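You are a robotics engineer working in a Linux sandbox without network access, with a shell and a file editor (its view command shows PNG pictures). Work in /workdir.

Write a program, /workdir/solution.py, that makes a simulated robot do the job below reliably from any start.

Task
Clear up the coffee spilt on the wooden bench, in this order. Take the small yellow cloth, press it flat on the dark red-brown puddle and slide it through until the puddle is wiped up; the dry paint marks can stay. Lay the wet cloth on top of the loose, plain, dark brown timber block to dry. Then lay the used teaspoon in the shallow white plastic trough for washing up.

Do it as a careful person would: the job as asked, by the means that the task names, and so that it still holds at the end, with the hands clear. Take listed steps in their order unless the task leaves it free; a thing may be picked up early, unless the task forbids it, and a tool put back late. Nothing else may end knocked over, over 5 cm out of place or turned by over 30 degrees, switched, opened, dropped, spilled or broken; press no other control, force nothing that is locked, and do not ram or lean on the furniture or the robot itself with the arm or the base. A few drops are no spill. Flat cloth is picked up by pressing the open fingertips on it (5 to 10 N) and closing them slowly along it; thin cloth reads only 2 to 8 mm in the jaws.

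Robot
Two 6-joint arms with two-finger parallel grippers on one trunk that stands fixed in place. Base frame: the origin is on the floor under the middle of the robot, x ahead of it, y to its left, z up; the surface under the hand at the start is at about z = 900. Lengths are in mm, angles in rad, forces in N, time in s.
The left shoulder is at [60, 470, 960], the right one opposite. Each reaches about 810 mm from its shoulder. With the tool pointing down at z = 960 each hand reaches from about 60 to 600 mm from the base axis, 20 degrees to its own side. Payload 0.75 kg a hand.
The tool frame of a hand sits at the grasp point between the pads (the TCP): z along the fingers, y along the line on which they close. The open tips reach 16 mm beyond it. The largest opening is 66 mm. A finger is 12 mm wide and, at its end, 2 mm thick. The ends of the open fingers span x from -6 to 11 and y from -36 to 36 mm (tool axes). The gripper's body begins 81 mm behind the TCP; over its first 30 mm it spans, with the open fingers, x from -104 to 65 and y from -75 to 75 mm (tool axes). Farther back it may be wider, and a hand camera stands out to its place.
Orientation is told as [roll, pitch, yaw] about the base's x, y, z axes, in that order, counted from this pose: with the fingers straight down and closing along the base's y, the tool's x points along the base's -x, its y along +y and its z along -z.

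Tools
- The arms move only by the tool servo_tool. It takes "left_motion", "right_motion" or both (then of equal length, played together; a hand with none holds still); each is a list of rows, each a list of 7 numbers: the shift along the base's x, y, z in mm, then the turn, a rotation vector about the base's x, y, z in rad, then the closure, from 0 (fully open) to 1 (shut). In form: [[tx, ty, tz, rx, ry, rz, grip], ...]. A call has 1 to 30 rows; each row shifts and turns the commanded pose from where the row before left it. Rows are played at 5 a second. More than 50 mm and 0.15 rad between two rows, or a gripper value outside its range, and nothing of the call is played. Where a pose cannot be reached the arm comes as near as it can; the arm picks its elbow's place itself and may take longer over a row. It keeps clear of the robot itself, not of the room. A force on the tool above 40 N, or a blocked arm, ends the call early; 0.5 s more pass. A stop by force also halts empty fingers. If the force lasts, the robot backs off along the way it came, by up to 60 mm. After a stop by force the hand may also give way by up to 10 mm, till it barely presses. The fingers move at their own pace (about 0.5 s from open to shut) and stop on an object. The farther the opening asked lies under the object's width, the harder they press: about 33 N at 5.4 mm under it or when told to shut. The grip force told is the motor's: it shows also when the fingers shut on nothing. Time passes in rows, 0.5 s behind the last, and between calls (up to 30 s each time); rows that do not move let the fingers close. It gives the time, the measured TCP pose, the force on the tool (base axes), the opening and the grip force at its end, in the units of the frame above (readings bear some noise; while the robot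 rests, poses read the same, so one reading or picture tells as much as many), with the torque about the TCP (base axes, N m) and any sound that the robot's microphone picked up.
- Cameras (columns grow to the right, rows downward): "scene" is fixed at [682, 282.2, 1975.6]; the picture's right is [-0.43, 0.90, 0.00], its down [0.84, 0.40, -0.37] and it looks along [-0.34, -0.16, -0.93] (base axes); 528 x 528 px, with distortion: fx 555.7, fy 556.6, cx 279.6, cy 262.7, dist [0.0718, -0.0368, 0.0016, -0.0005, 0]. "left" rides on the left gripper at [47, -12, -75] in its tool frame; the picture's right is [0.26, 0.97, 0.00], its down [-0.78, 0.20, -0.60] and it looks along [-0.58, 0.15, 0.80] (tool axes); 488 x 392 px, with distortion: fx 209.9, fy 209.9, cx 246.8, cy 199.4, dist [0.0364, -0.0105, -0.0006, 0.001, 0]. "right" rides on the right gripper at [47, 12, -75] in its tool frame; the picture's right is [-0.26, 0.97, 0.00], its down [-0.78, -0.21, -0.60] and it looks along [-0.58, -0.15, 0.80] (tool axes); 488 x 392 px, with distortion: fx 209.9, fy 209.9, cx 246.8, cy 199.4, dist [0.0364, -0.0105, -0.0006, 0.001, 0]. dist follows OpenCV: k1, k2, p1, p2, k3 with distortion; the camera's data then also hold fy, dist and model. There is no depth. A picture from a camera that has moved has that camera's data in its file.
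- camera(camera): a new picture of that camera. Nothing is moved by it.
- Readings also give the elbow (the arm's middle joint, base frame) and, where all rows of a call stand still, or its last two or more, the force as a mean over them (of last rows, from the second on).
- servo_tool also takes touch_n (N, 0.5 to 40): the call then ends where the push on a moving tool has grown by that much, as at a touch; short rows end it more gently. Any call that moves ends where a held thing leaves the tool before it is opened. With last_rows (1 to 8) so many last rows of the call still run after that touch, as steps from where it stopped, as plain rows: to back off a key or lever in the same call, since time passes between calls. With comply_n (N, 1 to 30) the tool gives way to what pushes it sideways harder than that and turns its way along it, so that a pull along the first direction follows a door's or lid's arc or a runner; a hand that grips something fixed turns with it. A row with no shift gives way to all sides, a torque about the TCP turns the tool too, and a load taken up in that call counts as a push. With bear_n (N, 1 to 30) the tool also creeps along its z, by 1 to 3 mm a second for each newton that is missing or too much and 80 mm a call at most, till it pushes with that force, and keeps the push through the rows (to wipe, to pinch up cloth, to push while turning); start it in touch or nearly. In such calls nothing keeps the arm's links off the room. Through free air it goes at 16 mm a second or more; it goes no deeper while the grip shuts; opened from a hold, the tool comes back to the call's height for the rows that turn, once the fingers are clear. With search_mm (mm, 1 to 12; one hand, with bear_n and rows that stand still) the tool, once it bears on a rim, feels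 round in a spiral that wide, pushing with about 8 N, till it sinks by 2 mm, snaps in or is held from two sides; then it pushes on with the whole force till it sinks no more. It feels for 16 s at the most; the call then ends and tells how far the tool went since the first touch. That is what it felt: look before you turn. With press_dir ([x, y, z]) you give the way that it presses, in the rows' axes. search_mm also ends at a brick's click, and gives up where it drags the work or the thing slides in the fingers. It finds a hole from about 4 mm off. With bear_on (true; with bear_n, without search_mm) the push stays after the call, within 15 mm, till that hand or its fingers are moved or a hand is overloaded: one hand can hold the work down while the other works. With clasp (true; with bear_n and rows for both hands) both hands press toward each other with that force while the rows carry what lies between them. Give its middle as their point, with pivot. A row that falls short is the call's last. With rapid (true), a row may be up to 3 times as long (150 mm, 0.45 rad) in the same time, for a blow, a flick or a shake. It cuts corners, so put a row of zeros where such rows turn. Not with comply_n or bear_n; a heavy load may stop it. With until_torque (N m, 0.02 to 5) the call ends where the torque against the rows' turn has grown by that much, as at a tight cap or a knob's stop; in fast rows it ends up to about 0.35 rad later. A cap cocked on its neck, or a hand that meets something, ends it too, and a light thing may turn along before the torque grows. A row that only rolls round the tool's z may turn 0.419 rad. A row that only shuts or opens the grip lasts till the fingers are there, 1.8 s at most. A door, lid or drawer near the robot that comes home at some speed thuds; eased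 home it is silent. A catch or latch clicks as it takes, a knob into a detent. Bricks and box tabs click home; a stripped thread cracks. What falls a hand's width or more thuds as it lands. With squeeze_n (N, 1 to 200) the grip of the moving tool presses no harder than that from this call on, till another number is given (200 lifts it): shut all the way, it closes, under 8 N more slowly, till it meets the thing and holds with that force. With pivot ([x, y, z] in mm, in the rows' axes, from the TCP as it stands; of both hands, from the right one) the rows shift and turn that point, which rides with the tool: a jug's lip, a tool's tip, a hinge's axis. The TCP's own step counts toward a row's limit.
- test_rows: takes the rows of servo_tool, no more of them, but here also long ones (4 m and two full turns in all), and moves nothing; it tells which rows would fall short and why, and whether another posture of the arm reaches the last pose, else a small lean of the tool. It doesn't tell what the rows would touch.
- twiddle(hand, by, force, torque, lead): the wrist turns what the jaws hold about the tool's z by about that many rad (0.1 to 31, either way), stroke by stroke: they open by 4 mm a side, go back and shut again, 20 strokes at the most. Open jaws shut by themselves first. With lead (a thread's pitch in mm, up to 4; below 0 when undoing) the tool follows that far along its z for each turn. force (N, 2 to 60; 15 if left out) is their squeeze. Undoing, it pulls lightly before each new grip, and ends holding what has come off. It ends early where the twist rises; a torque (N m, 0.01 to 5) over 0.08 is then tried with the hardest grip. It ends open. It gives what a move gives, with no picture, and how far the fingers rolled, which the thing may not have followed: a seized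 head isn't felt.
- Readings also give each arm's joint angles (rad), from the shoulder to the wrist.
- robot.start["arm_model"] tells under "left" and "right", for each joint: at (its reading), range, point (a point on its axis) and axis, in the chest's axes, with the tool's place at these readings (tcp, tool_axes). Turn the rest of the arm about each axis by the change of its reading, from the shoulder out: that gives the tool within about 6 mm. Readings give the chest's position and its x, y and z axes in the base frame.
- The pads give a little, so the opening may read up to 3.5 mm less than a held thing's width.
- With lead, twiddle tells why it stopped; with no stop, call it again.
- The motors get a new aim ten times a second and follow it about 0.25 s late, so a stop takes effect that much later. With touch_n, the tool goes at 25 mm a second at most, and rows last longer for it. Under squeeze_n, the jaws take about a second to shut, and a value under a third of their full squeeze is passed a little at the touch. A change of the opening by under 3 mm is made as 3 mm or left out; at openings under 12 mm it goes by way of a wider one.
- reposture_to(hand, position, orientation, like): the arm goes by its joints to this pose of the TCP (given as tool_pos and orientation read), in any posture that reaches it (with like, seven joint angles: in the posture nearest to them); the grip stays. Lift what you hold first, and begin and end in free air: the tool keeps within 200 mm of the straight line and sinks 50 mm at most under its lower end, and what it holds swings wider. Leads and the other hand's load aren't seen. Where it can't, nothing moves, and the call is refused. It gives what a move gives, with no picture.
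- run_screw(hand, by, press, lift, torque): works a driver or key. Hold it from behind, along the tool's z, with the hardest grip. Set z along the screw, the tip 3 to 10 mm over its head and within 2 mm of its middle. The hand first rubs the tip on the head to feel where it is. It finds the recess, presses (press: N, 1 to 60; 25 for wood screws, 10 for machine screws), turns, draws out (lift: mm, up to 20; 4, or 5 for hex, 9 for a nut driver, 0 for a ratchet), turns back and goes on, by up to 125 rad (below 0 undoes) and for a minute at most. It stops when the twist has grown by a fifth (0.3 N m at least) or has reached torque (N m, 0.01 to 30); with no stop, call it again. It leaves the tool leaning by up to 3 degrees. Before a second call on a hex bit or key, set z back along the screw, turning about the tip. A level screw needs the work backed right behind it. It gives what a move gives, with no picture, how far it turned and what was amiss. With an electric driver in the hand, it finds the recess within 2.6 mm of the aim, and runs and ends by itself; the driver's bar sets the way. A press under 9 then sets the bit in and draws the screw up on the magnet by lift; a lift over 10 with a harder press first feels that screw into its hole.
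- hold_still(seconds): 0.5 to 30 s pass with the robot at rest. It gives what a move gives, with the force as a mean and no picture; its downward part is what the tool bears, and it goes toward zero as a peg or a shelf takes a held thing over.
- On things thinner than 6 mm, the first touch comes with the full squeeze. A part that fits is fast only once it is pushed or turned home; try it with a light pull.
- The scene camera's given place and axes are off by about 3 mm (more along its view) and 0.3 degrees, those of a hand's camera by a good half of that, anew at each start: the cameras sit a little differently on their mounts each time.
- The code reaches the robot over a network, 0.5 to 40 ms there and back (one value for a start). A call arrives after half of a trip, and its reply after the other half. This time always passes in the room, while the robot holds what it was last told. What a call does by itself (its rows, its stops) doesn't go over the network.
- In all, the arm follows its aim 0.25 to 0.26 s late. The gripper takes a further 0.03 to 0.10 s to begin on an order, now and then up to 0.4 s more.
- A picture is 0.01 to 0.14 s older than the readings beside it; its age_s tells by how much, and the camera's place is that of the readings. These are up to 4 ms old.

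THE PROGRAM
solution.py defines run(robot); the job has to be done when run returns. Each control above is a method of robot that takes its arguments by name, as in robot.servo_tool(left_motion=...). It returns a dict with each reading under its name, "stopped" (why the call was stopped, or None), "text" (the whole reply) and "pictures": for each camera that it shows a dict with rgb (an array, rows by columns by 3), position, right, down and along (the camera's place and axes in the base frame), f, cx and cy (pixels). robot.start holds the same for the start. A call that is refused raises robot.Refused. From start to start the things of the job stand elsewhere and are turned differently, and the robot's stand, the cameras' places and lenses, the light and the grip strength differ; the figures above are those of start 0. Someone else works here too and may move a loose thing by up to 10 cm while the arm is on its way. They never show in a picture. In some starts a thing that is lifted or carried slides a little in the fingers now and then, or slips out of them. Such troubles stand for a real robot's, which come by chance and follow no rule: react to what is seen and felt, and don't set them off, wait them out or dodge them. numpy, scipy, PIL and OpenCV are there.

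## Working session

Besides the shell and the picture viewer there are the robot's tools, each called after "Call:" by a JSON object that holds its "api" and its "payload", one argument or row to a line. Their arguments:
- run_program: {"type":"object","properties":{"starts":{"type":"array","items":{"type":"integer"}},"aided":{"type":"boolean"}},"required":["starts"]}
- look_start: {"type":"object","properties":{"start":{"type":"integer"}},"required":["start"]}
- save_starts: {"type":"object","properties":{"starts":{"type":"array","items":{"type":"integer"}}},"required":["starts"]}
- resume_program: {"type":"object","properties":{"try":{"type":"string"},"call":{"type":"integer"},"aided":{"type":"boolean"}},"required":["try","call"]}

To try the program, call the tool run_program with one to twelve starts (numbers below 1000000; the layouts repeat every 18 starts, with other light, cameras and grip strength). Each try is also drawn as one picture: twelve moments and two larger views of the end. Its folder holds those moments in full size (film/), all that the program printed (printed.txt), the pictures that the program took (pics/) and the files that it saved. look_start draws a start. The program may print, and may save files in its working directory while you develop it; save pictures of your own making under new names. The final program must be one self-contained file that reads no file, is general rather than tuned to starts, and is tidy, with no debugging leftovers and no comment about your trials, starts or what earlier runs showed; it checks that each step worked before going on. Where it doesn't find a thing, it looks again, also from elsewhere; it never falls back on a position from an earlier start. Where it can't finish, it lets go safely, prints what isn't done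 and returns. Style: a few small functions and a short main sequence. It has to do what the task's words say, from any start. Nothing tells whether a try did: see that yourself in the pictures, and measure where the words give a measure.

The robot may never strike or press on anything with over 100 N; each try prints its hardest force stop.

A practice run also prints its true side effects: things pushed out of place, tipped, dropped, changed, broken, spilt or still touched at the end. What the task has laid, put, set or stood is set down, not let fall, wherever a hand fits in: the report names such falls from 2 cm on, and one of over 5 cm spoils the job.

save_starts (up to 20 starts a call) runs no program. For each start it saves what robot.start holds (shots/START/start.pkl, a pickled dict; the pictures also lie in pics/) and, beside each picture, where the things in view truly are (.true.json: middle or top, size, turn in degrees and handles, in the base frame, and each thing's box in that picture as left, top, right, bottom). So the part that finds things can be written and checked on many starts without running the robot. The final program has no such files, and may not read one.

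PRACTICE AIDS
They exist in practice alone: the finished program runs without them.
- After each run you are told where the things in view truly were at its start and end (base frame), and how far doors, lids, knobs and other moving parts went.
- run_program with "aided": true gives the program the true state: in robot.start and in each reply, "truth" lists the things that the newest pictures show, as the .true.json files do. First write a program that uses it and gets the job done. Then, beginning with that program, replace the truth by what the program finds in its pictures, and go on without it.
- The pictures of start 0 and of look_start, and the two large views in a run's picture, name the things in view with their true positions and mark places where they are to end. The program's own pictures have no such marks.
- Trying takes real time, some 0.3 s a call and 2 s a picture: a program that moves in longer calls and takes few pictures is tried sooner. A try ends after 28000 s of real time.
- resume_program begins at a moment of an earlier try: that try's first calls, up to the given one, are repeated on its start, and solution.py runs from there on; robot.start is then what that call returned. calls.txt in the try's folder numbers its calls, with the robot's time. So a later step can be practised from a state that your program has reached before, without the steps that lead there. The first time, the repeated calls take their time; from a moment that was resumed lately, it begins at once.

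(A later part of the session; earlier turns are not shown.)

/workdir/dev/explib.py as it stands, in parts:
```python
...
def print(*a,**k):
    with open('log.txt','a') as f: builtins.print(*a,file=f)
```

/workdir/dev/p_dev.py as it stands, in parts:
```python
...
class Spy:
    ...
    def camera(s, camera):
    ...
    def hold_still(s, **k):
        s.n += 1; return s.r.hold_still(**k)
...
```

View /workdir/dev/m030.png

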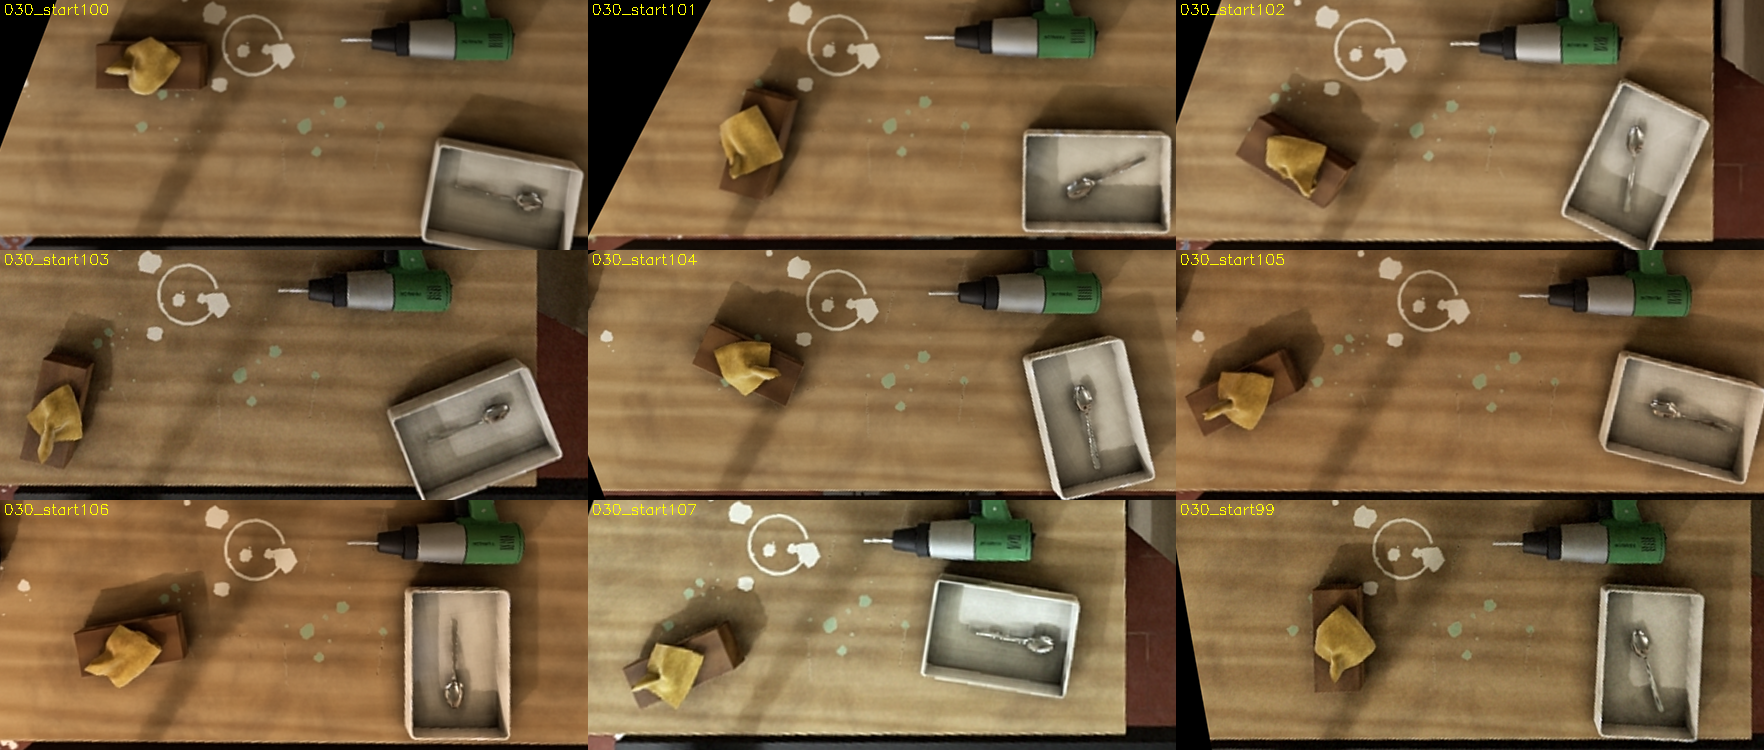

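Call:
{"api": "run_program", "payload": {
  "starts": [108,109,110,111,112,113,114,115,116],
  "aided": false
}}

```text
start 108: the program ran to its end; ended at 229 s after 107 calls; force stops 0; side effects: none; picture: runs/031_start108/film.png
truly, at the start (base frame, mm): tack cloth middle [721.0, 122.0, 902.0], its own corners [[766.0, 164.0, 901.0], [762.0, 166.0, 902.0], [762.0, 163.0, 903.0], [765.0, 162.0, 904.0]], 28% lying open; dark timber offcut middle [308.0, 440.0, 922.0], turned 139.0 degrees; teaspoon middle [291.0, -9.0, 907.0], turned -64.0 degrees; paste trough top [324.0, -263.0, 904.0], turned -45.0 degrees; paste trough middle [324.0, -263.0, 925.0], turned -45.0 degrees; green cordless driver chuck middle [540.0, -25.0, 932.0], turned to 0.0 degrees (shut 0.0, open 360.0); green cordless driver middle [604.0, -128.0, 932.0], turned 90.0 degrees; green cordless driver trigger middle [595.0, -120.0, 932.0], slid to -0.0 (shut 0.0, open 9.0)
truly, at the end (base frame, mm): tack cloth middle [300.0, 433.0, 957.0], its own corners [[307.0, 436.0, 946.0], [304.0, 446.0, 945.0], [301.0, 469.0, 948.0], [314.0, 456.0, 945.0]], 17% lying open; dark timber offcut middle [308.0, 440.0, 922.0], turned 139.0 degrees; teaspoon middle [320.0, -265.0, 911.0], turned 133.0 degrees; paste trough top [323.0, -264.0, 904.0], turned -45.0 degrees; cordless heat gun middle [579.0, 730.0, 932.0], turned 90.0 degrees; cordless heat gun trigger middle [570.0, 690.0, 932.0], slid to -0.0 (shut 0.0, open 9.0); tool battery middle [701.0, 675.0, 932.0], turned 90.0 degrees
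truly, parts that move: green cordless driver chuck turns from 0 (shut) to 360 (open) degrees: 0 at the start, 0 to 0 on the way, 0 at the end; green cordless driver trigger slides from 0 (shut) to 9 (open) mm: -0 at the start, -0 to -0 on the way, -0 at the end; left brass screw slides from 0 (shut) to 25 (open) mm: 0 at the start, 0 to 0 on the way, 0 at the end; second brass screw slides from 0 (shut) to 25 (open) mm: 0 at the start, 0 to 0 on the way, 0 at the end; third brass screw slides from 0 (shut) to 25 (open) mm: 0 at the start, 0 to 0 on the way, 0 at the end; rusty screw slides from 0 (shut) to 25 (open) mm: 25 at the start, 25 to 25 on the way, 25 at the end; battery release latch turns from 0 (shut) to 13 (open) degrees: -0 at the start, -0 to -0 on the way, -0 at the end; cordless heat gun trigger slides from 0 (shut) to 9 (open) mm: -0 at the start, -0 to -0 on the way, -0 at the end

start 109: the program ran to its end; ended at 295 s after 137 calls; force stops 0; side effects: none; picture: runs/031_start109/film.png
truly, at the start (base frame, mm): tack cloth middle [721.0, 171.0, 902.0], its own corners [[766.0, 214.0, 901.0], [762.0, 215.0, 902.0], [762.0, 213.0, 903.0], [765.0, 211.0, 904.0]], 28% lying open; dark timber offcut middle [273.0, 330.0, 922.0], turned -95.0 degrees; teaspoon middle [292.0, 136.0, 907.0], turned 105.0 degrees; paste trough top [366.0, -94.0, 904.0], turned -165.0 degrees; paste trough middle [366.0, -94.0, 925.0], turned -165.0 degrees; green cordless driver chuck middle [540.0, 24.0, 932.0], turned to 0.0 degrees (shut 0.0, open 360.0); green cordless driver middle [604.0, -78.0, 932.0], turned 90.0 degrees; green cordless driver trigger middle [595.0, -70.0, 932.0], slid to -0.0 (shut 0.0, open 9.0)
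truly, at the end (base frame, mm): tack cloth middle [273.0, 351.0, 953.0], its own corners [[294.0, 355.0, 946.0], [290.0, 359.0, 946.0], [300.0, 362.0, 945.0], [316.0, 361.0, 953.0]], 19% lying open; dark timber offcut middle [273.0, 330.0, 922.0], turned -95.0 degrees; teaspoon middle [361.0, -99.0, 911.0], turned 12.0 degrees; paste trough top [366.0, -95.0, 904.0], turned -165.0 degrees; cordless heat gun middle [579.0, 780.0, 932.0], turned 90.0 degrees; cordless heat gun trigger middle [570.0, 740.0, 932.0], slid to -0.0 (shut 0.0, open 9.0); paint tin lid middle [560.0, 985.0, 1010.0], turned -90.0 degrees; sage paint tin middle [560.0, 985.0, 953.0], turned -90.0 degrees; tool battery middle [702.0, 725.0, 932.0], turned 90.0 degrees; work glove middle [669.0, -881.0, 938.0]
truly, parts that move: green cordless driver chuck turns from 0 (shut) to 360 (open) degrees: 0 at the start, 0 to 0 on the way, 0 at the end; green cordless driver trigger slides from 0 (shut) to 9 (open) mm: -0 at the start, -0 to -0 on the way, -0 at the end; cordless heat gun trigger slides from 0 (shut) to 9 (open) mm: -0 at the start, -0 to -0 on the way, -0 at the end; left brass screw slides from 0 (shut) to 25 (open) mm: 0 at the start, 0 to 0 on the way, 0 at the end; second brass screw slides from 0 (shut) to 25 (open) mm: 0 at the start, 0 to 0 on the way, 0 at the end; third brass screw slides from 0 (shut) to 25 (open) mm: 0 at the start, 0 to 0 on the way, 0 at the end; battery release latch turns from 0 (shut) to 13 (open) degrees: -0 at the start, -0 to -0 on the way, -0 at the end; battery release latch turns from 0 (shut) to 13 (open) degrees: -0 at the start, -0 to -0 on the way, -0 at the end

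start 110: the program ran to its end; ended at 355 s after 182 calls; force stops 10, the hardest at 40 N; side effects: teaspoon was dropped, not set down; teaspoon was let fall 7 cm into its place; picture: runs/031_start110/film.png
truly, at the start (base frame, mm): tack cloth middle [721.0, 172.0, 902.0], its own corners [[766.0, 214.0, 901.0], [762.0, 216.0, 902.0], [762.0, 213.0, 903.0], [765.0, 212.0, 904.0]], 28% lying open; dark timber offcut middle [356.0, 473.0, 922.0], turned 120.0 degrees; teaspoon middle [274.0, 135.0, 907.0], turned 171.0 degrees; paste trough top [331.0, -68.0, 904.0], turned 170.0 degrees; green cordless driver chuck middle [540.0, 25.0, 932.0], turned to 0.0 degrees (shut 0.0, open 360.0); cordless heat gun middle [579.0, 780.0, 932.0], turned 90.0 degrees
truly, at the end (base frame, mm): tack cloth middle [351.0, 469.0, 953.0], its own corners [[342.0, 458.0, 946.0], [362.0, 481.0, 945.0], [389.0, 504.0, 944.0], [392.0, 499.0, 945.0]], 20% lying open; dark timber offcut middle [356.0, 473.0, 922.0], turned 120.0 degrees; teaspoon middle [287.0, 92.0, 907.0], turned 73.0 degrees; paste trough top [331.0, -68.0, 904.0], turned 170.0 degrees; paste trough middle [331.0, -68.0, 925.0], turned 170.0 degrees; green cordless driver chuck middle [540.0, 25.0, 932.0], turned to 0.0 degrees (shut 0.0, open 360.0); cordless heat gun middle [579.0, 780.0, 932.0], turned 90.0 degrees; cordless heat gun trigger middle [570.0, 740.0, 932.0], slid to -0.0 (shut 0.0, open 9.0); green cordless driver trigger middle [595.0, -70.0, 932.0], slid to -0.0 (shut 0.0, open 9.0); green cordless driver middle [604.0, -78.0, 932.0], turned 90.0 degrees; sage paint tin middle [560.0, 985.0, 953.0], turned -90.0 degrees; tool battery middle [701.0, 725.0, 932.0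], turned 90.0 degrees
truly, parts that move: green cordless driver chuck turns from 0 (shut) to 360 (open) degrees: 0 at the start, 0 to 0 on the way, 0 at the end; cordless heat gun trigger slides from 0 (shut) to 9 (open) mm: -0 at the start, -0 to -0 on the way, -0 at the end; left brass screw slides from 0 (shut) to 25 (open) mm: 0 at the start, 0 to 0 on the way, 0 at the end; second brass screw slides from 0 (shut) to 25 (open) mm: 0 at the start, 0 to 0 on the way, 0 at the end; third brass screw slides from 0 (shut) to 25 (open) mm: 0 at the start, 0 to 0 on the way, 0 at the end; battery release latch turns from 0 (shut) to 13 (open) degrees: -0 at the start, -0 to -0 on the way, -0 at the end; green cordless driver trigger slides from 0 (shut) to 9 (open) mm: -0 at the start, -0 to -0 on the way, -0 at the end
Stopped, as the spoon is not in the trough. Not done: laying the spoon in the trough

start 111: the program ran to its end; ended at 293 s after 149 calls; force stops 0; side effects: none; picture: runs/031_start111/film.png
truly, at the start (base frame, mm): tack cloth middle [721.0, 172.0, 902.0], its own corners [[766.0, 214.0, 901.0], [762.0, 216.0, 902.0], [762.0, 213.0, 903.0], [765.0, 212.0, 904.0]], 28% lying open; dark timber offcut middle [421.0, 456.0, 922.0], turned -57.0 degrees; teaspoon middle [292.0, 176.0, 907.0], turned 115.0 degrees; paste trough top [285.0, -128.0, 904.0], turned -84.0 degrees; green cordless driver chuck middle [540.0, 25.0, 932.0], turned to 0.0 degrees (shut 0.0, open 360.0); paste trough middle [285.0, -128.0, 925.0], turned -84.0 degrees
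truly, at the end (base frame, mm): tack cloth middle [423.0, 473.0, 950.0], its own corners [[451.0, 504.0, 927.0], [450.0, 506.0, 926.0], [453.0, 500.0, 931.0], [461.0, 501.0, 934.0]], 21% lying open; dark timber offcut middle [421.0, 456.0, 922.0], turned -57.0 degrees; teaspoon middle [282.0, -149.0, 911.0], turned 99.0 degrees; paste trough top [285.0, -128.0, 904.0], turned -84.0 degrees; cordless heat gun middle [579.0, 780.0, 932.0], turned 90.0 degrees; cordless heat gun trigger middle [570.0, 740.0, 932.0], slid to -0.0 (shut 0.0, open 9.0); work glove middle [670.0, -880.0, 938.0]
truly, parts that move: green cordless driver chuck turns from 0 (shut) to 360 (open) degrees: 0 at the start, 0 to 0 on the way, 0 at the end; cordless heat gun trigger slides from 0 (shut) to 9 (open) mm: -0 at the start, -0 to -0 on the way, -0 at the end; left brass screw slides from 0 (shut) to 25 (open) mm: 0 at the start, 0 to 0 on the way, 0 at the end; second brass screw slides from 0 (shut) to 25 (open) mm: 0 at the start, 0 to 0 on the way, 0 at the end; third brass screw slides from 0 (shut) to 25 (open) mm: 0 at the start, 0 to 0 on the way, 0 at the end; battery release latch turns from 0 (shut) to 13 (open) degrees: -0 at the start, -0 to -0 on the way, -0 at the end; green cordless driver trigger slides from 0 (shut) to 9 (open) mm: -0 at the start, -0 to -0 on the way, -0 at the end; green cordless driver direction switch turns from -12 (shut) to 12 (open) degrees: -12 at the start, -12 to -12 on the way, -12 at the end

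start 112: the program ran to its end; ended at 296 s after 145 calls; force stops 0; side effects: none; picture: runs/031_start112/film.png
truly, at the start (base frame, mm): tack cloth middle [721.0, 122.0, 902.0], its own corners [[766.0, 164.0, 901.0], [762.0, 166.0, 902.0], [762.0, 163.0, 903.0], [765.0, 162.0, 904.0]], 28% lying open; dark timber offcut middle [343.0, 436.0, 922.0], turned -64.0 degrees; teaspoon middle [275.0, 180.0, 907.0], turned 54.0 degrees; paste trough top [316.0, -146.0, 904.0], turned 178.0 degrees; paste trough middle [316.0, -146.0, 925.0], turned 178.0 degrees
truly, at the end (base frame, mm): tack cloth middle [328.0, 425.0, 951.0], its own corners [[347.0, 423.0, 948.0], [360.0, 454.0, 950.0], [361.0, 454.0, 951.0], [381.0, 436.0, 948.0]], 21% lying open; dark timber offcut middle [343.0, 436.0, 922.0], turned -64.0 degrees; teaspoon middle [302.0, -154.0, 911.0], turned -1.0 degrees; paste trough top [316.0, -146.0, 904.0], turned 178.0 degrees; cordless heat gun middle [579.0, 730.0, 932.0], turned 90.0 degrees; tool battery middle [701.0, 675.0, 932.0], turned 90.0 degrees
truly, parts that move: cordless heat gun trigger slides from 0 (shut) to 9 (open) mm: -0 at the start, -0 to -0 on the way, -0 at the end; second brass screw slides from 0 (shut) to 25 (open) mm: 0 at the start, 0 to 0 on the way, 0 at the end; left brass screw slides from 0 (shut) to 25 (open) mm: 0 at the start, 0 to 0 on the way, 0 at the end; third brass screw slides from 0 (shut) to 25 (open) mm: 0 at the start, 0 to 0 on the way, 0 at the end; green cordless driver chuck turns from 0 (shut) to 360 (open) degrees: 0 at the start, 0 to 0 on the way, 0 at the end; battery release latch turns from 0 (shut) to 13 (open) degrees: -0 at the start, -0 to -0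 on the way, -0 at the end; green cordless driver trigger slides from 0 (shut) to 9 (open) mm: -0 at the start, -0 to -0 on the way, -0 at the end; battery release latch turns from 0 (shut) to 13 (open) degrees: -0 at the start, -0 to -0 on the way, -0 at the end

start 113: the program ran to its end; ended at 231 s after 109 calls; force stops 0; side effects: none; picture: runs/031_start113/film.png
truly, at the start (base frame, mm): tack cloth middle [721.0, 121.0, 902.0], its own corners [[766.0, 164.0, 901.0], [762.0, 165.0, 902.0], [762.0, 163.0, 903.0], [765.0, 161.0, 904.0]], 28% lying open; dark timber offcut middle [451.0, 357.0, 922.0], turned 149.0 degrees; teaspoon middle [388.0, -11.0, 907.0], turned 171.0 degrees; paste trough top [359.0, -217.0, 904.0], turned 18.0 degrees; paste trough middle [359.0, -217.0, 925.0], turned 18.0 degrees; green cordless driver chuck middle [540.0, -26.0, 932.0], turned to 0.0 degrees (shut 0.0, open 360.0); green cordless driver middle [604.0, -128.0, 932.0], turned 90.0 degrees; green cordless driver trigger middle [595.0, -120.0, 932.0], slid to -0.0 (shut 0.0, open 9.0)
truly, at the end (base frame, mm): tack cloth middle [449.0, 359.0, 956.0], its own corners [[448.0, 368.0, 945.0], [447.0, 360.0, 946.0], [450.0, 389.0, 946.0], [464.0, 383.0, 945.0]], 18% lying open; dark timber offcut middle [451.0, 357.0, 922.0], turned 149.0 degrees; teaspoon middle [360.0, -221.0, 911.0], turned -162.0 degrees; paste trough top [358.0, -218.0, 904.0], turned 18.0 degrees; cordless heat gun middle [579.0, 730.0, 932.0], turned 90.0 degrees; tool battery middle [702.0, 675.0, 932.0], turned 90.0 degrees
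truly, parts that move: green cordless driver chuck turns from 0 (shut) to 360 (open) degrees: 0 at the start, 0 to 0 on the way, 0 at the end; green cordless driver trigger slides from 0 (shut) to 9 (open) mm: -0 at the start, -0 to -0 on the way, -0 at the end; left brass screw slides from 0 (shut) to 25 (open) mm: 0 at the start, 0 to 0 on the way, 0 at the end; second brass screw slides from 0 (shut) to 25 (open) mm: 0 at the start, 0 to 0 on the way, 0 at the end; third brass screw slides from 0 (shut) to 25 (open) mm: 0 at the start, 0 to 0 on the way, 0 at the end; battery release latch turns from 0 (shut) to 13 (open) degrees: -0 at the start, -0 to -0 on the way, -0 at the end; green cordless driver direction switch turns from -12 (shut) to 12 (open) degrees: -12 at the start, -12 to -12 on the way, -12 at the end; battery release latch turns from 0 (shut) to 13 (open) degrees: -0 at the start, -0 to -0 on the way, -0 at the end

start 114: the program ran to its end; ended at 247 s after 119 calls; force stops 0; side effects: none; picture: runs/031_start114/film.png
truly, at the start (base frame, mm): tack cloth middle [721.0, 121.0, 902.0], its own corners [[766.0, 164.0, 901.0], [762.0, 165.0, 902.0], [762.0, 163.0, 903.0], [765.0, 161.0, 904.0]], 28% lying open; dark timber offcut middle [480.0, 447.0, 922.0], turned 53.0 degrees; teaspoon middle [255.0, 1.0, 907.0], turned -70.0 degrees; paste trough top [310.0, -192.0, 904.0], turned 180.0 degrees; paste trough middle [310.0, -192.0, 925.0], turned 180.0 degrees; green cordless driver chuck middle [540.0, -26.0, 932.0], turned to 0.0 degrees (shut 0.0, open 360.0); green cordless driver middle [604.0, -128.0, 932.0], turned 90.0 degrees; green cordless driver trigger middle [595.0, -120.0, 932.0], slid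 to -0.0 (shut 0.0, open 9.0); cordless heat gun middle [579.0, 730.0, 932.0], turned 90.0 degrees; cordless heat gun trigger middle [570.0, 690.0, 932.0], slid to -0.0 (shut 0.0, open 9.0)
truly, at the end (base frame, mm): tack cloth middle [478.0, 450.0, 952.0], its own corners [[476.0, 447.0, 945.0], [452.0, 459.0, 946.0], [432.0, 470.0, 931.0], [436.0, 474.0, 933.0]], 22% lying open; dark timber offcut middle [480.0, 447.0, 922.0], turned 53.0 degrees; teaspoon middle [309.0, -201.0, 911.0], turned 176.0 degrees; paste trough top [310.0, -192.0, 904.0], turned 180.0 degrees; cordless heat gun middle [579.0, 730.0, 932.0], turned 90.0 degrees; cordless heat gun trigger middle [570.0, 690.0, 932.0], slid to -0.0 (shut 0.0, open 9.0); paint tin lid middle [560.0, 935.0, 1010.0], turned -90.0 degrees; tool battery middle [702.0, 675.0, 932.0], turned 90.0 degrees
truly, parts that move: green cordless driver chuck turns from 0 (shut) to 360 (open) degrees: 0 at the start, 0 to 0 on the way, 0 at the end; green cordless driver trigger slides from 0 (shut) to 9 (open) mm: -0 at the start, -0 to -0 on the way, -0 at the end; cordless heat gun trigger slides from 0 (shut) to 9 (open) mm: -0 at the start, -0 to -0 on the way, -0 at the end; left brass screw slides from 0 (shut) to 25 (open) mm: 0 at the start, 0 to 0 on the way, 0 at the end; second brass screw slides from 0 (shut) to 25 (open) mm: 0 at the start, 0 to 0 on the way, 0 at the end; third brass screw slides from 0 (shut) to 25 (open) mm: 0 at the start, 0 to 0 on the way, 0 at the end; battery release latch turns from 0 (shut) to 13 (open) degrees: -0 at the start, -0 to -0 on the way, -0 at the end; green cordless driver direction switch turns from -12 (shut) to 12 (open) degrees: -12 at the start, -12 to -12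 on the way, -12 at the end

start 115: the program ran to its end; ended at 271 s after 134 calls; force stops 0; side effects: none; picture: runs/031_start115/film.png
truly, at the start (base frame, mm): tack cloth middle [721.0, 122.0, 902.0], its own corners [[766.0, 164.0, 901.0], [762.0, 166.0, 902.0], [762.0, 163.0, 903.0], [765.0, 162.0, 904.0]], 28% lying open; dark timber offcut middle [498.0, 428.0, 922.0], turned 33.0 degrees; teaspoon middle [399.0, -35.0, 907.0], turned 49.0 degrees; paste trough top [344.0, -253.0, 904.0], turned -135.0 degrees; paste trough middle [344.0, -253.0, 925.0], turned -135.0 degrees; green cordless driver chuck middle [540.0, -25.0, 932.0], turned to 0.0 degrees (shut 0.0, open 360.0); green cordless driver direction switch middle [539.0, -209.0, 932.0], turned to -12.0 degrees (shut -12.0, open 12.0); green cordless driver middle [604.0, -128.0, 932.0], turned 90.0 degrees; green cordless driver trigger middle [595.0, -120.0, 932.0], slid to -0.0 (shut 0.0, open 9.0)
truly, at the end (base frame, mm): tack cloth middle [495.0, 414.0, 955.0], its own corners [[483.0, 429.0, 947.0], [480.0, 444.0, 946.0], [455.0, 442.0, 946.0], [470.0, 460.0, 941.0]], 21% lying open; dark timber offcut middle [498.0, 428.0, 922.0], turned 33.0 degrees; teaspoon middle [329.0, -272.0, 911.0], turned 47.0 degrees; paste trough top [343.0, -253.0, 904.0], turned -135.0 degrees; cordless heat gun middle [579.0, 730.0, 932.0], turned 90.0 degrees; cordless heat gun trigger middle [570.0, 690.0, 932.0], slid to -0.0 (shut 0.0, open 9.0); tool battery middle [701.0, 675.0, 932.0], turned 90.0 degrees; cordless sander middle [326.0, 1100.0, 969.0], turned -180.0 degrees
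truly, parts that move: green cordless driver chuck turns from 0 (shut) to 360 (open) degrees: 0 at the start, 0 to 0 on the way, 0 at the end; green cordless driver direction switch turns from -12 (shut) to 12 (open) degrees: -12 at the start, -12 to -12 on the way, -12 at the end; green cordless driver trigger slides from 0 (shut) to 9 (open) mm: -0 at the start, -0 to -0 on the way, -0 at the end; cordless heat gun trigger slides from 0 (shut) to 9 (open) mm: -0 at the start, -0 to -0 on the way, -0 at the end; left brass screw slides from 0 (shut) to 25 (open) mm: 0 at the start, 0 to 0 on the way, 0 at the end; second brass screw slides from 0 (shut) to 25 (open) mm: 0 at the start, 0 to 0 on the way, 0 at the end; third brass screw slides from 0 (shut) to 25 (open) mm: 0 at the start, 0 to 0 on the way, 0 at the end; battery release latch turns from 0 (shut) to 13 (open) degrees: -0 at the start, -0 to -0 on the way, -0 at the end

start 116: the program ran to its end; ended at 317 s after 150 calls; force stops 0; side effects: none; picture: runs/031_start116/film.png
truly, at the start (base frame, mm): tack cloth middle [721.0, 121.0, 902.0], its own corners [[766.0, 164.0, 901.0], [762.0, 165.0, 902.0], [762.0, 163.0, 903.0], [765.0, 161.0, 904.0]], 28% lying open; dark timber offcut middle [287.0, 285.0, 922.0], turned -161.0 degrees; teaspoon middle [275.0, 83.0, 907.0], turned -11.0 degrees; paste trough top [348.0, -79.0, 904.0], turned 84.0 degrees; paste trough middle [348.0, -79.0, 925.0], turned 84.0 degrees; green cordless driver chuck middle [540.0, -26.0, 932.0], turned to 0.0 degrees (shut 0.0, open 360.0); green cordless driver middle [604.0, -128.0, 932.0], turned 90.0 degrees; green cordless driver trigger middle [595.0, -120.0, 932.0], slid to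 -0.0 (shut 0.0, open 9.0)
truly, at the end (base frame, mm): tack cloth middle [279.0, 270.0, 954.0], its own corners [[270.0, 289.0, 946.0], [274.0, 293.0, 947.0], [264.0, 297.0, 946.0], [274.0, 299.0, 945.0]], 19% lying open; dark timber offcut middle [287.0, 285.0, 922.0], turned -161.0 degrees; teaspoon middle [358.0, -87.0, 911.0], turned -93.0 degrees; paste trough top [359.0, -84.0, 904.0], turned 81.0 degrees; cordless heat gun middle [579.0, 730.0, 932.0], turned 90.0 degrees; cordless heat gun trigger middle [570.0, 690.0, 932.0], slid to -0.0 (shut 0.0, open 9.0); tool battery middle [702.0, 675.0, 932.0], turned 90.0 degrees
truly, parts that move: green cordless driver chuck turns from 0 (shut) to 360 (open) degrees: 0 at the start, 0 to 0 on the way, 0 at the end; green cordless driver trigger slides from 0 (shut) to 9 (open) mm: -0 at the start, -0 to -0 on the way, -0 at the end; cordless heat gun trigger slides from 0 (shut) to 9 (open) mm: -0 at the start, -0 to -0 on the way, -0 at the end; second brass screw slides from 0 (shut) to 25 (open) mm: 0 at the start, 0 to 0 on the way, 0 at the end; left brass screw slides from 0 (shut) to 25 (open) mm: 0 at the start, 0 to 0 on the way, 0 at the end; third brass screw slides from 0 (shut) to 25 (open) mm: 0 at the start, 0 to 0 on the way, 0 at the end; battery release latch turns from 0 (shut) to 13 (open) degrees: -0 at the start, -0 to -0 on the way, -0 at the end; battery release latch turns from 0 (shut) to 13 (open) degrees: -0 at the start, -0 to -0 on the way, -0 at the end
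```

```bash
cd /workdir/dev; cat v4.py; cat ../runs/030_start102/calls.txt | cut -c1-160 | sed -n 60,190p
```

```text
from lib import *
from multiprocessing import Pool
cv2.setNumThreads(1)
def one(d):
    fs=sorted(glob.glob(d+'/pics/*_scene.png'))
    if len(fs)<6: return ''
    pud=see_puddle(rpic(fs[1])) or see_puddle(rpic(fs[0]))
    if not pud: return ''
    p=rpic(fs[2]); things=footprints(see_block(p),see_trough(p))
    see_smears(rpic(fs[-1]),pud,things,1)
    return '%s:%d'%(d.split('/')[-1].replace('start',''),DEBUG['score'])
print(' '.join(x for x in Pool(2).map(one,sorted(glob.glob('/workdir/runs/01[3-9]*')+glob.glob('/workdir/runs/02[0-2]*'))) if x))
60 129.4 s camera
61 133.1 s servo_tool
62 133.2 s camera
63 136.6 s servo_tool
64 139.1 s servo_tool
65 140.6 s servo_tool
66 144.3 s servo_tool
67 148.0 s servo_tool
68 149.7 s servo_tool
69 150.4 s servo_tool
70 151.1 s servo_tool
71 151.8 s servo_tool
72 154.2 s servo_tool
73 155.9 s servo_tool
74 158.8 s servo_tool
75 158.8 s camera
76 160.0 s camera
77 160.1 s camera
78 160.7 s camera
79 163.7 s camera
80 168.8 s servo_tool
81 172.8 s servo_tool
82 172.8 s camera
83 176.6 s servo_tool
84 179.2 s servo_tool
85 180.1 s servo_tool
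86 180.1 s camera
87 184.2 s servo_tool
88 184.9 s servo_tool
89 188.6 s servo_tool
90 192.3 s servo_tool
91 194.0 s servo_tool
92 195.3 s servo_tool
93 196.1 s servo_tool
94 198.0 s servo_tool
95 198.9 s servo_tool
96 203.2 s servo_tool
97 203.9 s servo_tool
98 205.0 s servo_tool
99 208.7 s servo_tool
100 212.4 s servo_tool
101 216.2 s servo_tool
102 217.9 s servo_tool
103 218.6 s servo_tool
104 219.3 s servo_tool
105 220.0 s servo_tool
106 221.7 s servo_tool
107 223.4 s servo_tool
108 224.5 s servo_tool
109 229.6 s servo_tool
110 229.7 s camera
111 230.9 s camera
112 232.2 s camera
113 235.3 s camera
114 240.5 s servo_tool
115 245.1 s servo_tool
116 245.1 s camera
117 249.1 s servo_tool
118 251.4 s servo_tool
119 252.3 s servo_tool
120 252.3 s camera
121 256.6 s servo_tool
122 257.3 s servo_tool
123 261.0 s servo_tool
124 264.7 s servo_tool
125 266.4 s servo_tool
126 267.8 s servo_tool
127 268.5 s servo_tool
128 270.4 s servo_tool
129 271.3 s servo_tool
130 275.2 s servo_tool
131 276.0 s servo_tool
132 277.1 s servo_tool
133 280.8 s servo_tool
134 284.5 s servo_tool
135 288.2 s servo_tool
136 289.9 s servo_tool
137 290.6 s servo_tool
138 291.3 s servo_tool
139 292.1 s servo_tool
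140 294.0 s servo_tool
141 295.7 s servo_tool
142 296.8 s servo_tool
143 301.9 s servo_tool
144 301.9 s camera
145 303.3 s camera
146 304.7 s camera
147 307.9 s camera
148 311.8 s servo_tool
149 317.4 s servo_tool
150 317.4 s camera
151 321.4 s servo_tool
152 322.3 s servo_tool
153 323.2 s servo_tool
154 323.2 s camera
155 327.7 s servo_tool
156 328.4 s servo_tool
157 329.1 s servo_tool
158 332.8 s servo_tool
159 336.5 s servo_tool
160 338.2 s servo_tool
161 339.7 s servo_tool
162 340.5 s servo_tool
163 342.4 s servo_tool
164 345.5 s servo_tool
165 345.5 s camera
166 347.9 s servo_tool
167 349.0 s servo_tool
168 349.7 s servo_tool
169 353.4 s servo_tool
170 357.1 s servo_tool
171 360.8 s servo_tool
172 362.6 s servo_tool
173 363.3 s servo_tool
174 364.0 s servo_tool
175 364.7 s servo_tool
176 365.4 s servo_tool
177 367.3 s servo_tool
178 369.0 s servo_tool
179 370.1 s servo_tool
180 374.6 s servo_tool
181 374.6 s camera
182 375.9 s camera
```

View /workdir/runs/031_start110/film.png

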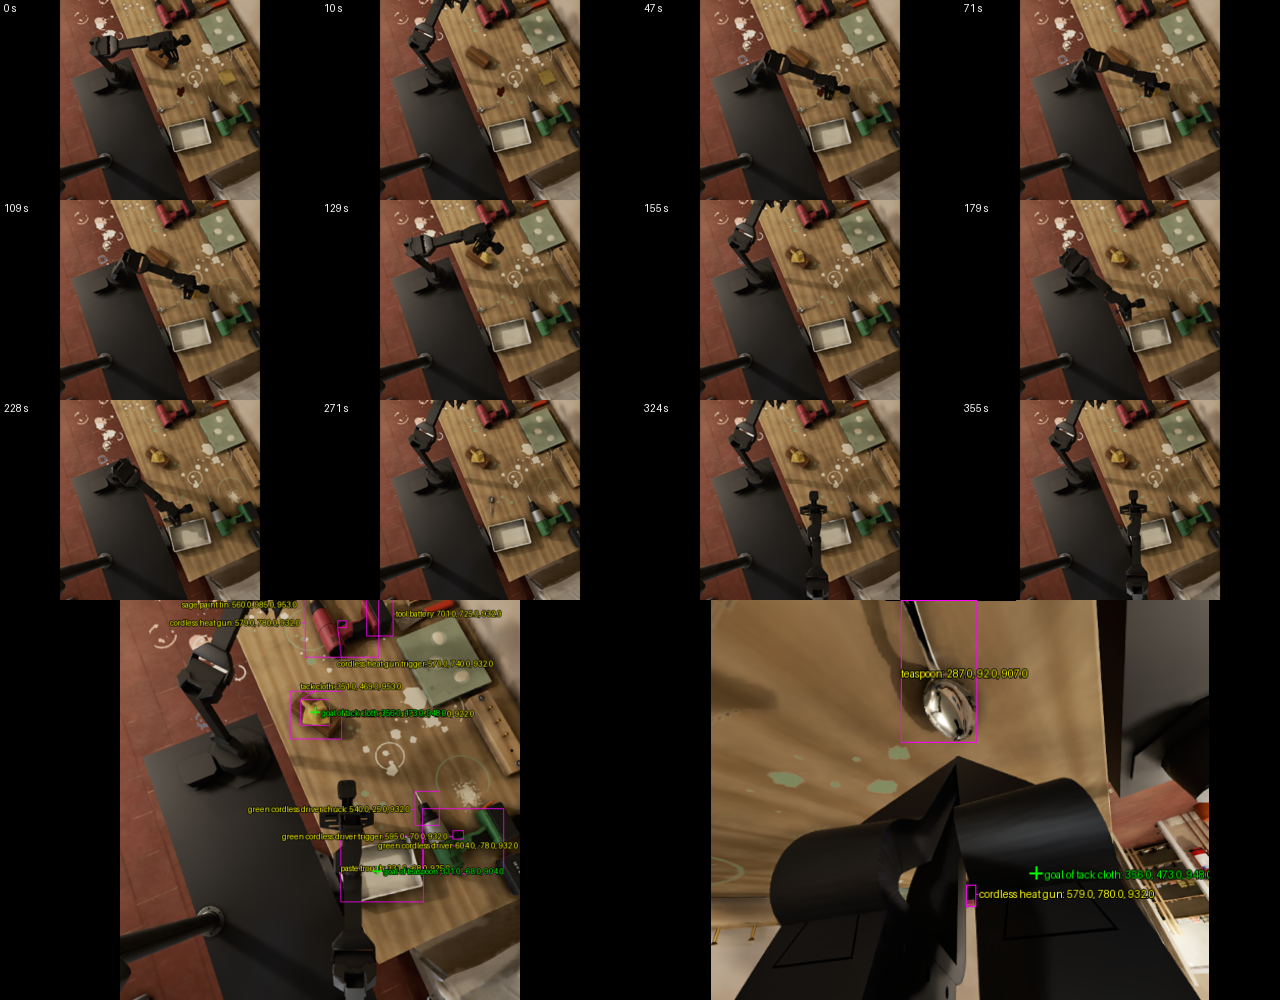

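```bash
cd /workdir; cp solution.py dev/final_v2.py; ls runs/031_start110 runs/031_start110/pics; sed -n 70,190p runs/031_start110/calls.txt | cut -c1-200 | paste - - -; cat dev/mk.sh; cat dev/p_dev*.py 2>/dev/null | head -80; ls dev
```

```text
runs/031_start110:
calls.txt
film
film.png
pics
printed.txt
solution.py

runs/031_start110/pics:
000_left.json
000_left.png
000_right.json
000_right.png
000_scene.json
000_scene.png
004_scene.json
004_scene.png
005_scene.json
005_scene.png
006_scene.json
006_scene.png
016_left.json
016_left.png
073_scene.json
073_scene.png
074_scene.json
074_scene.png
076_left.json
076_left.png
095_scene.json
095_scene.png
096_scene.json
096_scene.png
097_scene.json
097_scene.png
098_scene.json
098_scene.png
099_scene.json
099_scene.png
103_left.json
103_left.png
107_left.json
107_left.png
110_left.json
110_left.png
112_left.json
112_left.png
115_left.json
115_left.png
119_scene.json
119_scene.png
120_scene.json
120_scene.png
121_scene.json
121_scene.png
124_left.json
124_left.png
129_left.json
129_left.png
156_scene.json
156_scene.png
157_scene.json
157_scene.png
158_scene.json
158_scene.png
159_scene.json
159_scene.png
162_right.json
162_right.png
167_right.json
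167_right.png
70 148.8 s servo_tool	71 150.5 s servo_tool	72 154.0 s servo_tool
73 154.1 s camera	74 155.3 s camera	75 155.4 s camera
76 156.1 s camera	77 159.3 s camera	78 164.7 s servo_tool
79 169.0 s servo_tool	80 169.0 s camera	81 172.8 s servo_tool
82 174.8 s servo_tool	83 175.7 s servo_tool	84 175.7 s camera
85 179.3 s servo_tool	86 179.3 s camera	87 183.6 s servo_tool
88 183.6 s camera	89 187.6 s servo_tool	90 188.4 s servo_tool
91 188.4 s camera	92 192.8 s servo_tool	93 197.3 s servo_tool
94 197.4 s camera	95 198.6 s camera	96 201.5 s camera
97 207.1 s servo_tool	98 211.8 s servo_tool	99 211.8 s camera
100 215.8 s servo_tool	101 218.0 s servo_tool	102 218.9 s servo_tool
103 218.9 s camera	104 223.2 s servo_tool	105 224.0 s servo_tool
106 224.7 s servo_tool	107 228.5 s servo_tool	108 232.2 s servo_tool
109 233.9 s servo_tool	110 235.1 s servo_tool	111 235.8 s servo_tool
112 237.8 s servo_tool	113 238.7 s servo_tool	114 242.4 s servo_tool
115 243.8 s servo_tool	116 247.5 s servo_tool	117 251.3 s servo_tool
118 255.0 s servo_tool	119 256.8 s servo_tool	120 257.5 s servo_tool
121 258.2 s servo_tool	122 259.0 s servo_tool	123 261.9 s servo_tool
124 263.7 s servo_tool	125 264.8 s servo_tool	126 269.9 s servo_tool
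127 270.0 s camera	128 271.4 s camera	129 272.8 s camera
130 276.0 s camera	131 280.0 s servo_tool	132 285.7 s servo_tool
133 285.8 s camera	134 290.1 s servo_tool	135 291.0 s servo_tool
136 291.9 s servo_tool	137 292.0 s camera	138 296.8 s servo_tool
139 297.6 s servo_tool	140 298.3 s servo_tool	141 302.1 s servo_tool
142 305.8 s servo_tool	143 307.5 s servo_tool	144 308.9 s servo_tool
145 309.6 s servo_tool	146 312.3 s servo_tool	147 313.3 s servo_tool
148 314.0 s servo_tool	149 315.7 s servo_tool	150 317.2 s servo_tool
151 318.0 s servo_tool	152 319.8 s servo_tool	153 321.1 s servo_tool
154 322.1 s servo_tool	155 323.8 s servo_tool	156 325.1 s servo_tool
157 325.9 s servo_tool	158 327.6 s servo_tool	159 328.9 s servo_tool
160 329.7 s servo_tool	161 330.4 s servo_tool	162 331.1 s servo_tool
163 332.8 s servo_tool	164 334.1 s servo_tool	165 334.9 s servo_tool
166 336.7 s servo_tool	167 338.0 s servo_tool	168 338.8 s servo_tool
169 339.5 s servo_tool	170 340.3 s servo_tool	171 341.9 s servo_tool
172 343.3 s servo_tool	173 344.0 s servo_tool	174 345.7 s servo_tool
175 347.0 s servo_tool	176 347.8 s servo_tool	177 348.5 s servo_tool
178 349.2 s servo_tool	179 351.1 s servo_tool	180 352.4 s servo_tool
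181 353.1 s servo_tool	182 354.9 s servo_tool	
cd /workdir/dev; cat p_head.py p_see.py p_move.py p_job.py p_dev.py > ../solution.py; python3 -m py_compile ../solution.py && echo built
# ---- dev harness
import builtins, json, traceback
DEBUG = {}
np.set_printoptions(precision=1, suppress=True, linewidth=200)
def log(*a):
    with open('log.txt', 'a') as f: builtins.print(*a, file=f)
class Spy:
    def __init__(s, robot):
        s.r = robot; s.start = robot.start; s.Refused = robot.Refused; s.n = 0; s.tag = ''; s.pics = []; s.last = {}
        s.note(robot.start)
    def note(s, r):
        for t in r.get('truth') or []:
            if 'top' in t and t['name'] == 'paste trough': t = {'centre': t['top'], **t}
            if 'centre' in t and 'moves' not in t:
                n = {'tack cloth': 'cloth', 'dark timber offcut': 'block', 'teaspoon': 'spoon', 'paste trough': 'trough'}.get(t['name'])
                if not n: continue
                key = ([int(v) for v in t['centre']], t.get('yaw'), t.get('tilt'), t.get('top_z'), t.get('lies_open'))
                if n == 'trough': key = (key[0][:2], key[1])
                if s.last.get(n) != key:
                    s.last[n] = key
                    extra = ''
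                    if n == 'cloth' and 'own_corners' in t: o = np.array(t['own_corners']); extra = 'spread %d low %d' % (np.linalg.norm(o[:, None] - o, axis=-1).max(), o[:, 2].min())
                    log('      TRUE', n, *[k for k in key if k is not None], extra)
    def camera(s, camera):
        r = s.r.camera(camera=camera); s.n += 1
        import sys
        f = sys._getframe(); names = []
        while f and len(names) < 6: names.append(f.f_code.co_name); f = f.f_back
        s.pics.append({'n': s.n, 'camera': camera, 'where': names[2:], 'tag': DEBUG.get('tag'), 'pos': list(map(float, r['pictures'][camera]['position'])), 'truth': r.get('truth'), 'last': dict(s.last)})
        log(s.n, 'PIC', len(s.pics), camera, names[2:5]); s.note(r)
        json.dump(s.pics, open('pics.json', 'w'))
        return r
    def servo_tool(s, **k):
        r = s.r.servo_tool(**k); s.n += 1
        h = 'left' if 'left_motion' in k else 'right'; rows = np.array(k[h + '_motion'])
        tip = r[h + '_tool_pos'] + tool_axes(r[h + '_orientation']) @ FINGERTIP
        log(s.n, h[0], 't%.0f' % r['t'], len(rows), 'd', rows[:, :3].sum(0).round().astype(int), '->', tip.round().astype(int), np.degrees(r[h + '_orientation']).round().astype(int), 'F', np.round(r[h + '_wrist_force']).astype(int), 'w', r[h + '_width'], 'g', r[h + '_grasp_force'], *['%s=%s' % (a, b) for a, b in k.items() if 'motion' not in a and a != 'press_dir'], ('STOP ' + r['stopped']) if r['stopped'] else '')
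        return r
    def hold_still(s, **k):
        s.n += 1; return s.r.hold_still(**k)
def _spy(f):
    def g(*a, **k):
        DEBUG.pop('score', None); t = f(*a, **k)
        log('   SAW', f.__name__, None if t is None else '%s %d° h%d a%d' % (t.xy.round(), np.degrees(t.yaw), t.height, 0 if t.outline is None else 4 * len(t.outline)), '%.2f' % DEBUG.pop('score', 0)); return t
    return g
for _n in 'see_block see_trough see_spoon see_spoon_in see_cloth see_cloth_close see_puddle see_smears handover_place'.split(): globals()[_n] = _spy(globals()[_n])
def _step(f):
    def g(*a, **k):
        log('== ' + f.__name__); return f(*a, **k)
    return g
for _n in 'take_cloth wipe lay_cloth take_spoon close_on_spoon lay_spoon'.split(): globals()[_n] = _step(globals()[_n])
Upset.__init__ = lambda s, *a: log('!! UPSET', *a)
Stuck.__init__ = lambda s, *a: log('!! STUCK', *a)
_run = run
def run(robot):
    try: _run(Spy(robot))
    except Exception: log(traceback.format_exc()); raise
base.py
brief.sh
ds.pkl
ds.py
e1.py
e2.py
e3.py
e4.py
e5.py
e6.py
e7.py
e8.py
e9.py
ends.py
explib.py
final_v2.py
fm.py
fm2.py
fmask.py
lib.py
m.png
m030.png
m1.png
mk.sh
mkfinal.py
mont.py
o.png
o1.png
om.py
p_dev.py
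p_head.py
p_job.py
p_job_020.bak
p_move.py
p_see.py
p_see_old.py
scenes0.png
scenes1.png
scenes2.png
sh.py
sp.py
st2.py
stats.py
t1.py
t2.py
t3.py
t4.py
t5.py
t6.py
t7.py
tc.py
tc2.py
tc3.py
th.py
tin.py
tk.py
trun.py
ts.sh
tsee.py
tsp.py
tv.py
tv_more.py
v1.py
v2.py
v3.py
v4.py
v5.py
vb.py
vd.py
x1.py
```

```bash
cd /workdir; cat dev/trun.py | head -40; cat > dev/diag1.py <<'EOF'

def run(robot):
    print(robot.start["text"]); print(sorted(robot.start))
    r = robot.hold_still(seconds=0.5); print(r["text"])
    robot.camera(camera="scene"); robot.camera(camera="right")
EOF
cp dev/diag1.py solution.py
```

```text
from lib import *
from multiprocessing import Pool
cv2.setNumThreads(1)
DEBUG['least']=0.05
# trun.py run name cams [nmin nmax]
name=sys.argv[2]; cams=sys.argv[3].split(',')
def one(a):
    run,n,f,t,e=a; p=rpic(f); fn,per=FIND[name]; tt=t[name]; DEBUG['true']=tt['centre']
    if e['camera']!='scene' and distance(p['position'][:2],tt['centre'][:2])>(130 if name in('block','trough') else 220): return ''
    th=lambda k: Thing(np.array(t[k]['centre'][:2])+[6,-6],np.radians(t[k]['yaw']))
    hand=e['camera']!='scene'
    if name=='cloth' and tt['centre'][2]>975: return ''
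    if hand and name in('block','trough'): p['rgb']=p['rgb'][:152]
    r=fn(p,th('block')) if name=='cloth' else fn(p,th(name)) if (hand or name=='block' and t['cloth']['centre'][2]>930) and name!='spoon' else fn(p)
    s='%s:%d%s '%(run.split('start')[1],n,e['camera'][0])
    if name in('cloth','spoon'): s+='z%d '%(tt['centre'][2]-900)
    if r is None: return s+'None'
    d=r.xy-tt['centre'][:2]; s+='(%d,%d) %d°'%(*d,wrap(np.degrees(r.yaw)-tt.get('yaw',0),per))
    if name=='cloth': return s+' a%d'%(4*len(r.outline))
    return s+' %.2f fp%.2f'%(DEBUG['score'],DEBUG['fp'][0])+('@%d,%d'%tuple(DEBUG['fp'][1]) if DEBUG['fp'][0]>0.25 else '')
L=list(runpics(sys.argv[1],cams))
if len(sys.argv)>4:
    by={}
    for a in L: by.setdefault(a[0],[]).append(a)
    L=[v[int(i)] for v in by.values() for i in sys.argv[4].split(',') if -len(v)<=int(i)<len(v)]
print(name,' | '.join(x for x in Pool(2).map(one,L) if x))
```

Call:
{"api": "resume_program", "payload": {
  "try": "031_start110",
  "call": 149,
  "aided": true
}}

```text
start 110: the program ran to its end; ended at 317 s after 3 calls; force stops 1, the hardest at 40 N; side effects: teaspoon was dropped, not set down; teaspoon was let fall 7 cm into its place; picture: runs/032_start110/film.png
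truly, at the start (base frame, mm): tack cloth middle [721.0, 172.0, 902.0], its own corners [[766.0, 214.0, 901.0], [762.0, 216.0, 902.0], [762.0, 213.0, 903.0], [765.0, 212.0, 904.0]], 28% lying open; dark timber offcut middle [356.0, 473.0, 922.0], turned 120.0 degrees; teaspoon middle [274.0, 135.0, 907.0], turned 171.0 degrees; paste trough top [331.0, -68.0, 904.0], turned 170.0 degrees; green cordless driver chuck middle [540.0, 25.0, 932.0], turned to 0.0 degrees (shut 0.0, open 360.0); cordless heat gun middle [579.0, 780.0, 932.0], turned 90.0 degrees
truly, at the end (base frame, mm): tack cloth middle [351.0, 469.0, 953.0], its own corners [[342.0, 458.0, 946.0], [362.0, 481.0, 945.0], [389.0, 504.0, 944.0], [392.0, 499.0, 945.0]], 20% lying open; dark timber offcut middle [356.0, 473.0, 922.0], turned 120.0 degrees; teaspoon middle [287.0, 92.0, 907.0], turned 73.0 degrees; paste trough top [331.0, -68.0, 904.0], turned 170.0 degrees; paste trough middle [331.0, -68.0, 925.0], turned 170.0 degrees; green cordless driver chuck middle [540.0, 25.0, 932.0], turned to 0.0 degrees (shut 0.0, open 360.0); cordless heat gun middle [579.0, 780.0, 932.0], turned 90.0 degrees; cordless heat gun trigger middle [570.0, 740.0, 932.0], slid to -0.0 (shut 0.0, open 9.0); green cordless driver trigger middle [595.0, -70.0, 932.0], slid to -0.0 (shut 0.0, open 9.0); green cordless driver middle [604.0, -78.0, 932.0], turned 90.0 degrees; sage paint tin middle [560.0, 985.0, 953.0], turned -90.0 degrees; tool battery middle [701.0, 725.0, 932.0], turned 90.0 degrees
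truly, parts that move: green cordless driver chuck turns from 0 (shut) to 360 (open) degrees: 0 at the start, 0 to 0 on the way, 0 at the end; cordless heat gun trigger slides from 0 (shut) to 9 (open) mm: -0 at the start, -0 to -0 on the way, -0 at the end; left brass screw slides from 0 (shut) to 25 (open) mm: 0 at the start, 0 to 0 on the way, 0 at the end; second brass screw slides from 0 (shut) to 25 (open) mm: 0 at the start, 0 to 0 on the way, 0 at the end; third brass screw slides from 0 (shut) to 25 (open) mm: 0 at the start, 0 to 0 on the way, 0 at the end; battery release latch turns from 0 (shut) to 13 (open) degrees: -0 at the start, -0 to -0 on the way, -0 at the end; green cordless driver trigger slides from 0 (shut) to 9 (open) mm: -0 at the start, -0 to -0 on the way, -0 at the end
t: 315.7
left_tool_pos: [331.5, 700.7, 1153.1]
left_orientation: [0.04, -0.007, 0.691]
left_wrist_force: [0.8, -0.6, 1.3]
left_wrist_torque: [-0.11, 0.14, 0.03]
left_width: 27.5
left_grasp_force: 0.0
left_joint angles: [-0.682, 0.037, 0.0, 1.213, -0.042, 1.887, -0.005]
left_elbow: [114.9, 514.1, 1258.2]
right_tool_pos: [300.1, 131.3, 953.9]
right_orientation: [-0.004, -0.44, 1.251]
right_wrist_force: [2.1, 5.4, 2.7]
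right_wrist_torque: [-0.38, 0.23, 0.03]
right_width: 0.0
right_grasp_force: 25.4
right_joint angles: [1.183, 0.841, 0.0, 0.667, 0.028, 1.197, -0.073]
right_elbow: [159.9, -225.9, 1116.1]
right joints allow a turn about the tool's z of: [3.142, -2.967]
chest position: [0.1, -0.0, 960.1]
chest axes: [[1.0, 0.0, 0.0], [0.0, 1.0, 0.0], [0.0, 0.0, 1.0]]
stops so far: 1, the hardest at 40 N
stopped in row 4 (right hand): the force on the tool passed its limit at 40 N (the readings are from after the stop); the commanded pose is now the measured one
['arm_model', 'chest axes', 'chest position', 'left_elbow', 'left_grasp_force', 'left_joint angles', 'left_orientation', 'left_tool_pos', 'left_width', 'left_wrist_force', 'left_wrist_torque', 'pictures', "right joints allow a turn about the tool's z of", 'right_elbow', 'right_grasp_force', 'right_joint angles', 'right_orientation', 'right_tool_pos', 'right_width', 'right_wrist_force', 'right_wrist_torque', 'stopped', 'stopped in row 4 (right hand)', 'stops so far', 't', 'text', 'truth']
t: 316.8
left_tool_pos: [331.5, 700.7, 1153.1]
left_orientation: [0.04, -0.007, 0.691]
left_wrist_force: [-0.3, -0.5, 0.9]
left_mean force: [0.48, -0.09, 0.74]
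left_wrist_torque: [-0.1, 0.11, 0.01]
left_width: 27.5
left_grasp_force: 0.1
left_joint angles: [-0.682, 0.037, 0.0, 1.213, -0.042, 1.887, -0.005]
left_elbow: [114.9, 514.1, 1258.2]
right_tool_pos: [300.1, 131.4, 953.8]
right_orientation: [-0.004, -0.44, 1.251]
right_wrist_force: [1.5, 4.1, 2.4]
right_mean force: [2.31, 4.92, 2.25]
right_wrist_torque: [-0.33, 0.18, 0.06]
right_width: 0.0
right_grasp_force: 25.4
right_joint angles: [1.183, 0.841, 0.0, 0.667, 0.028, 1.196, -0.073]
right_elbow: [159.9, -225.9, 1116.1]
chest position: [0.1, -0.0, 960.1]
chest axes: [[1.0, 0.0, 0.0], [0.0, 1.0, 0.0], [0.0, 0.0, 1.0]]
stops so far: 1, the hardest at 40 N
```

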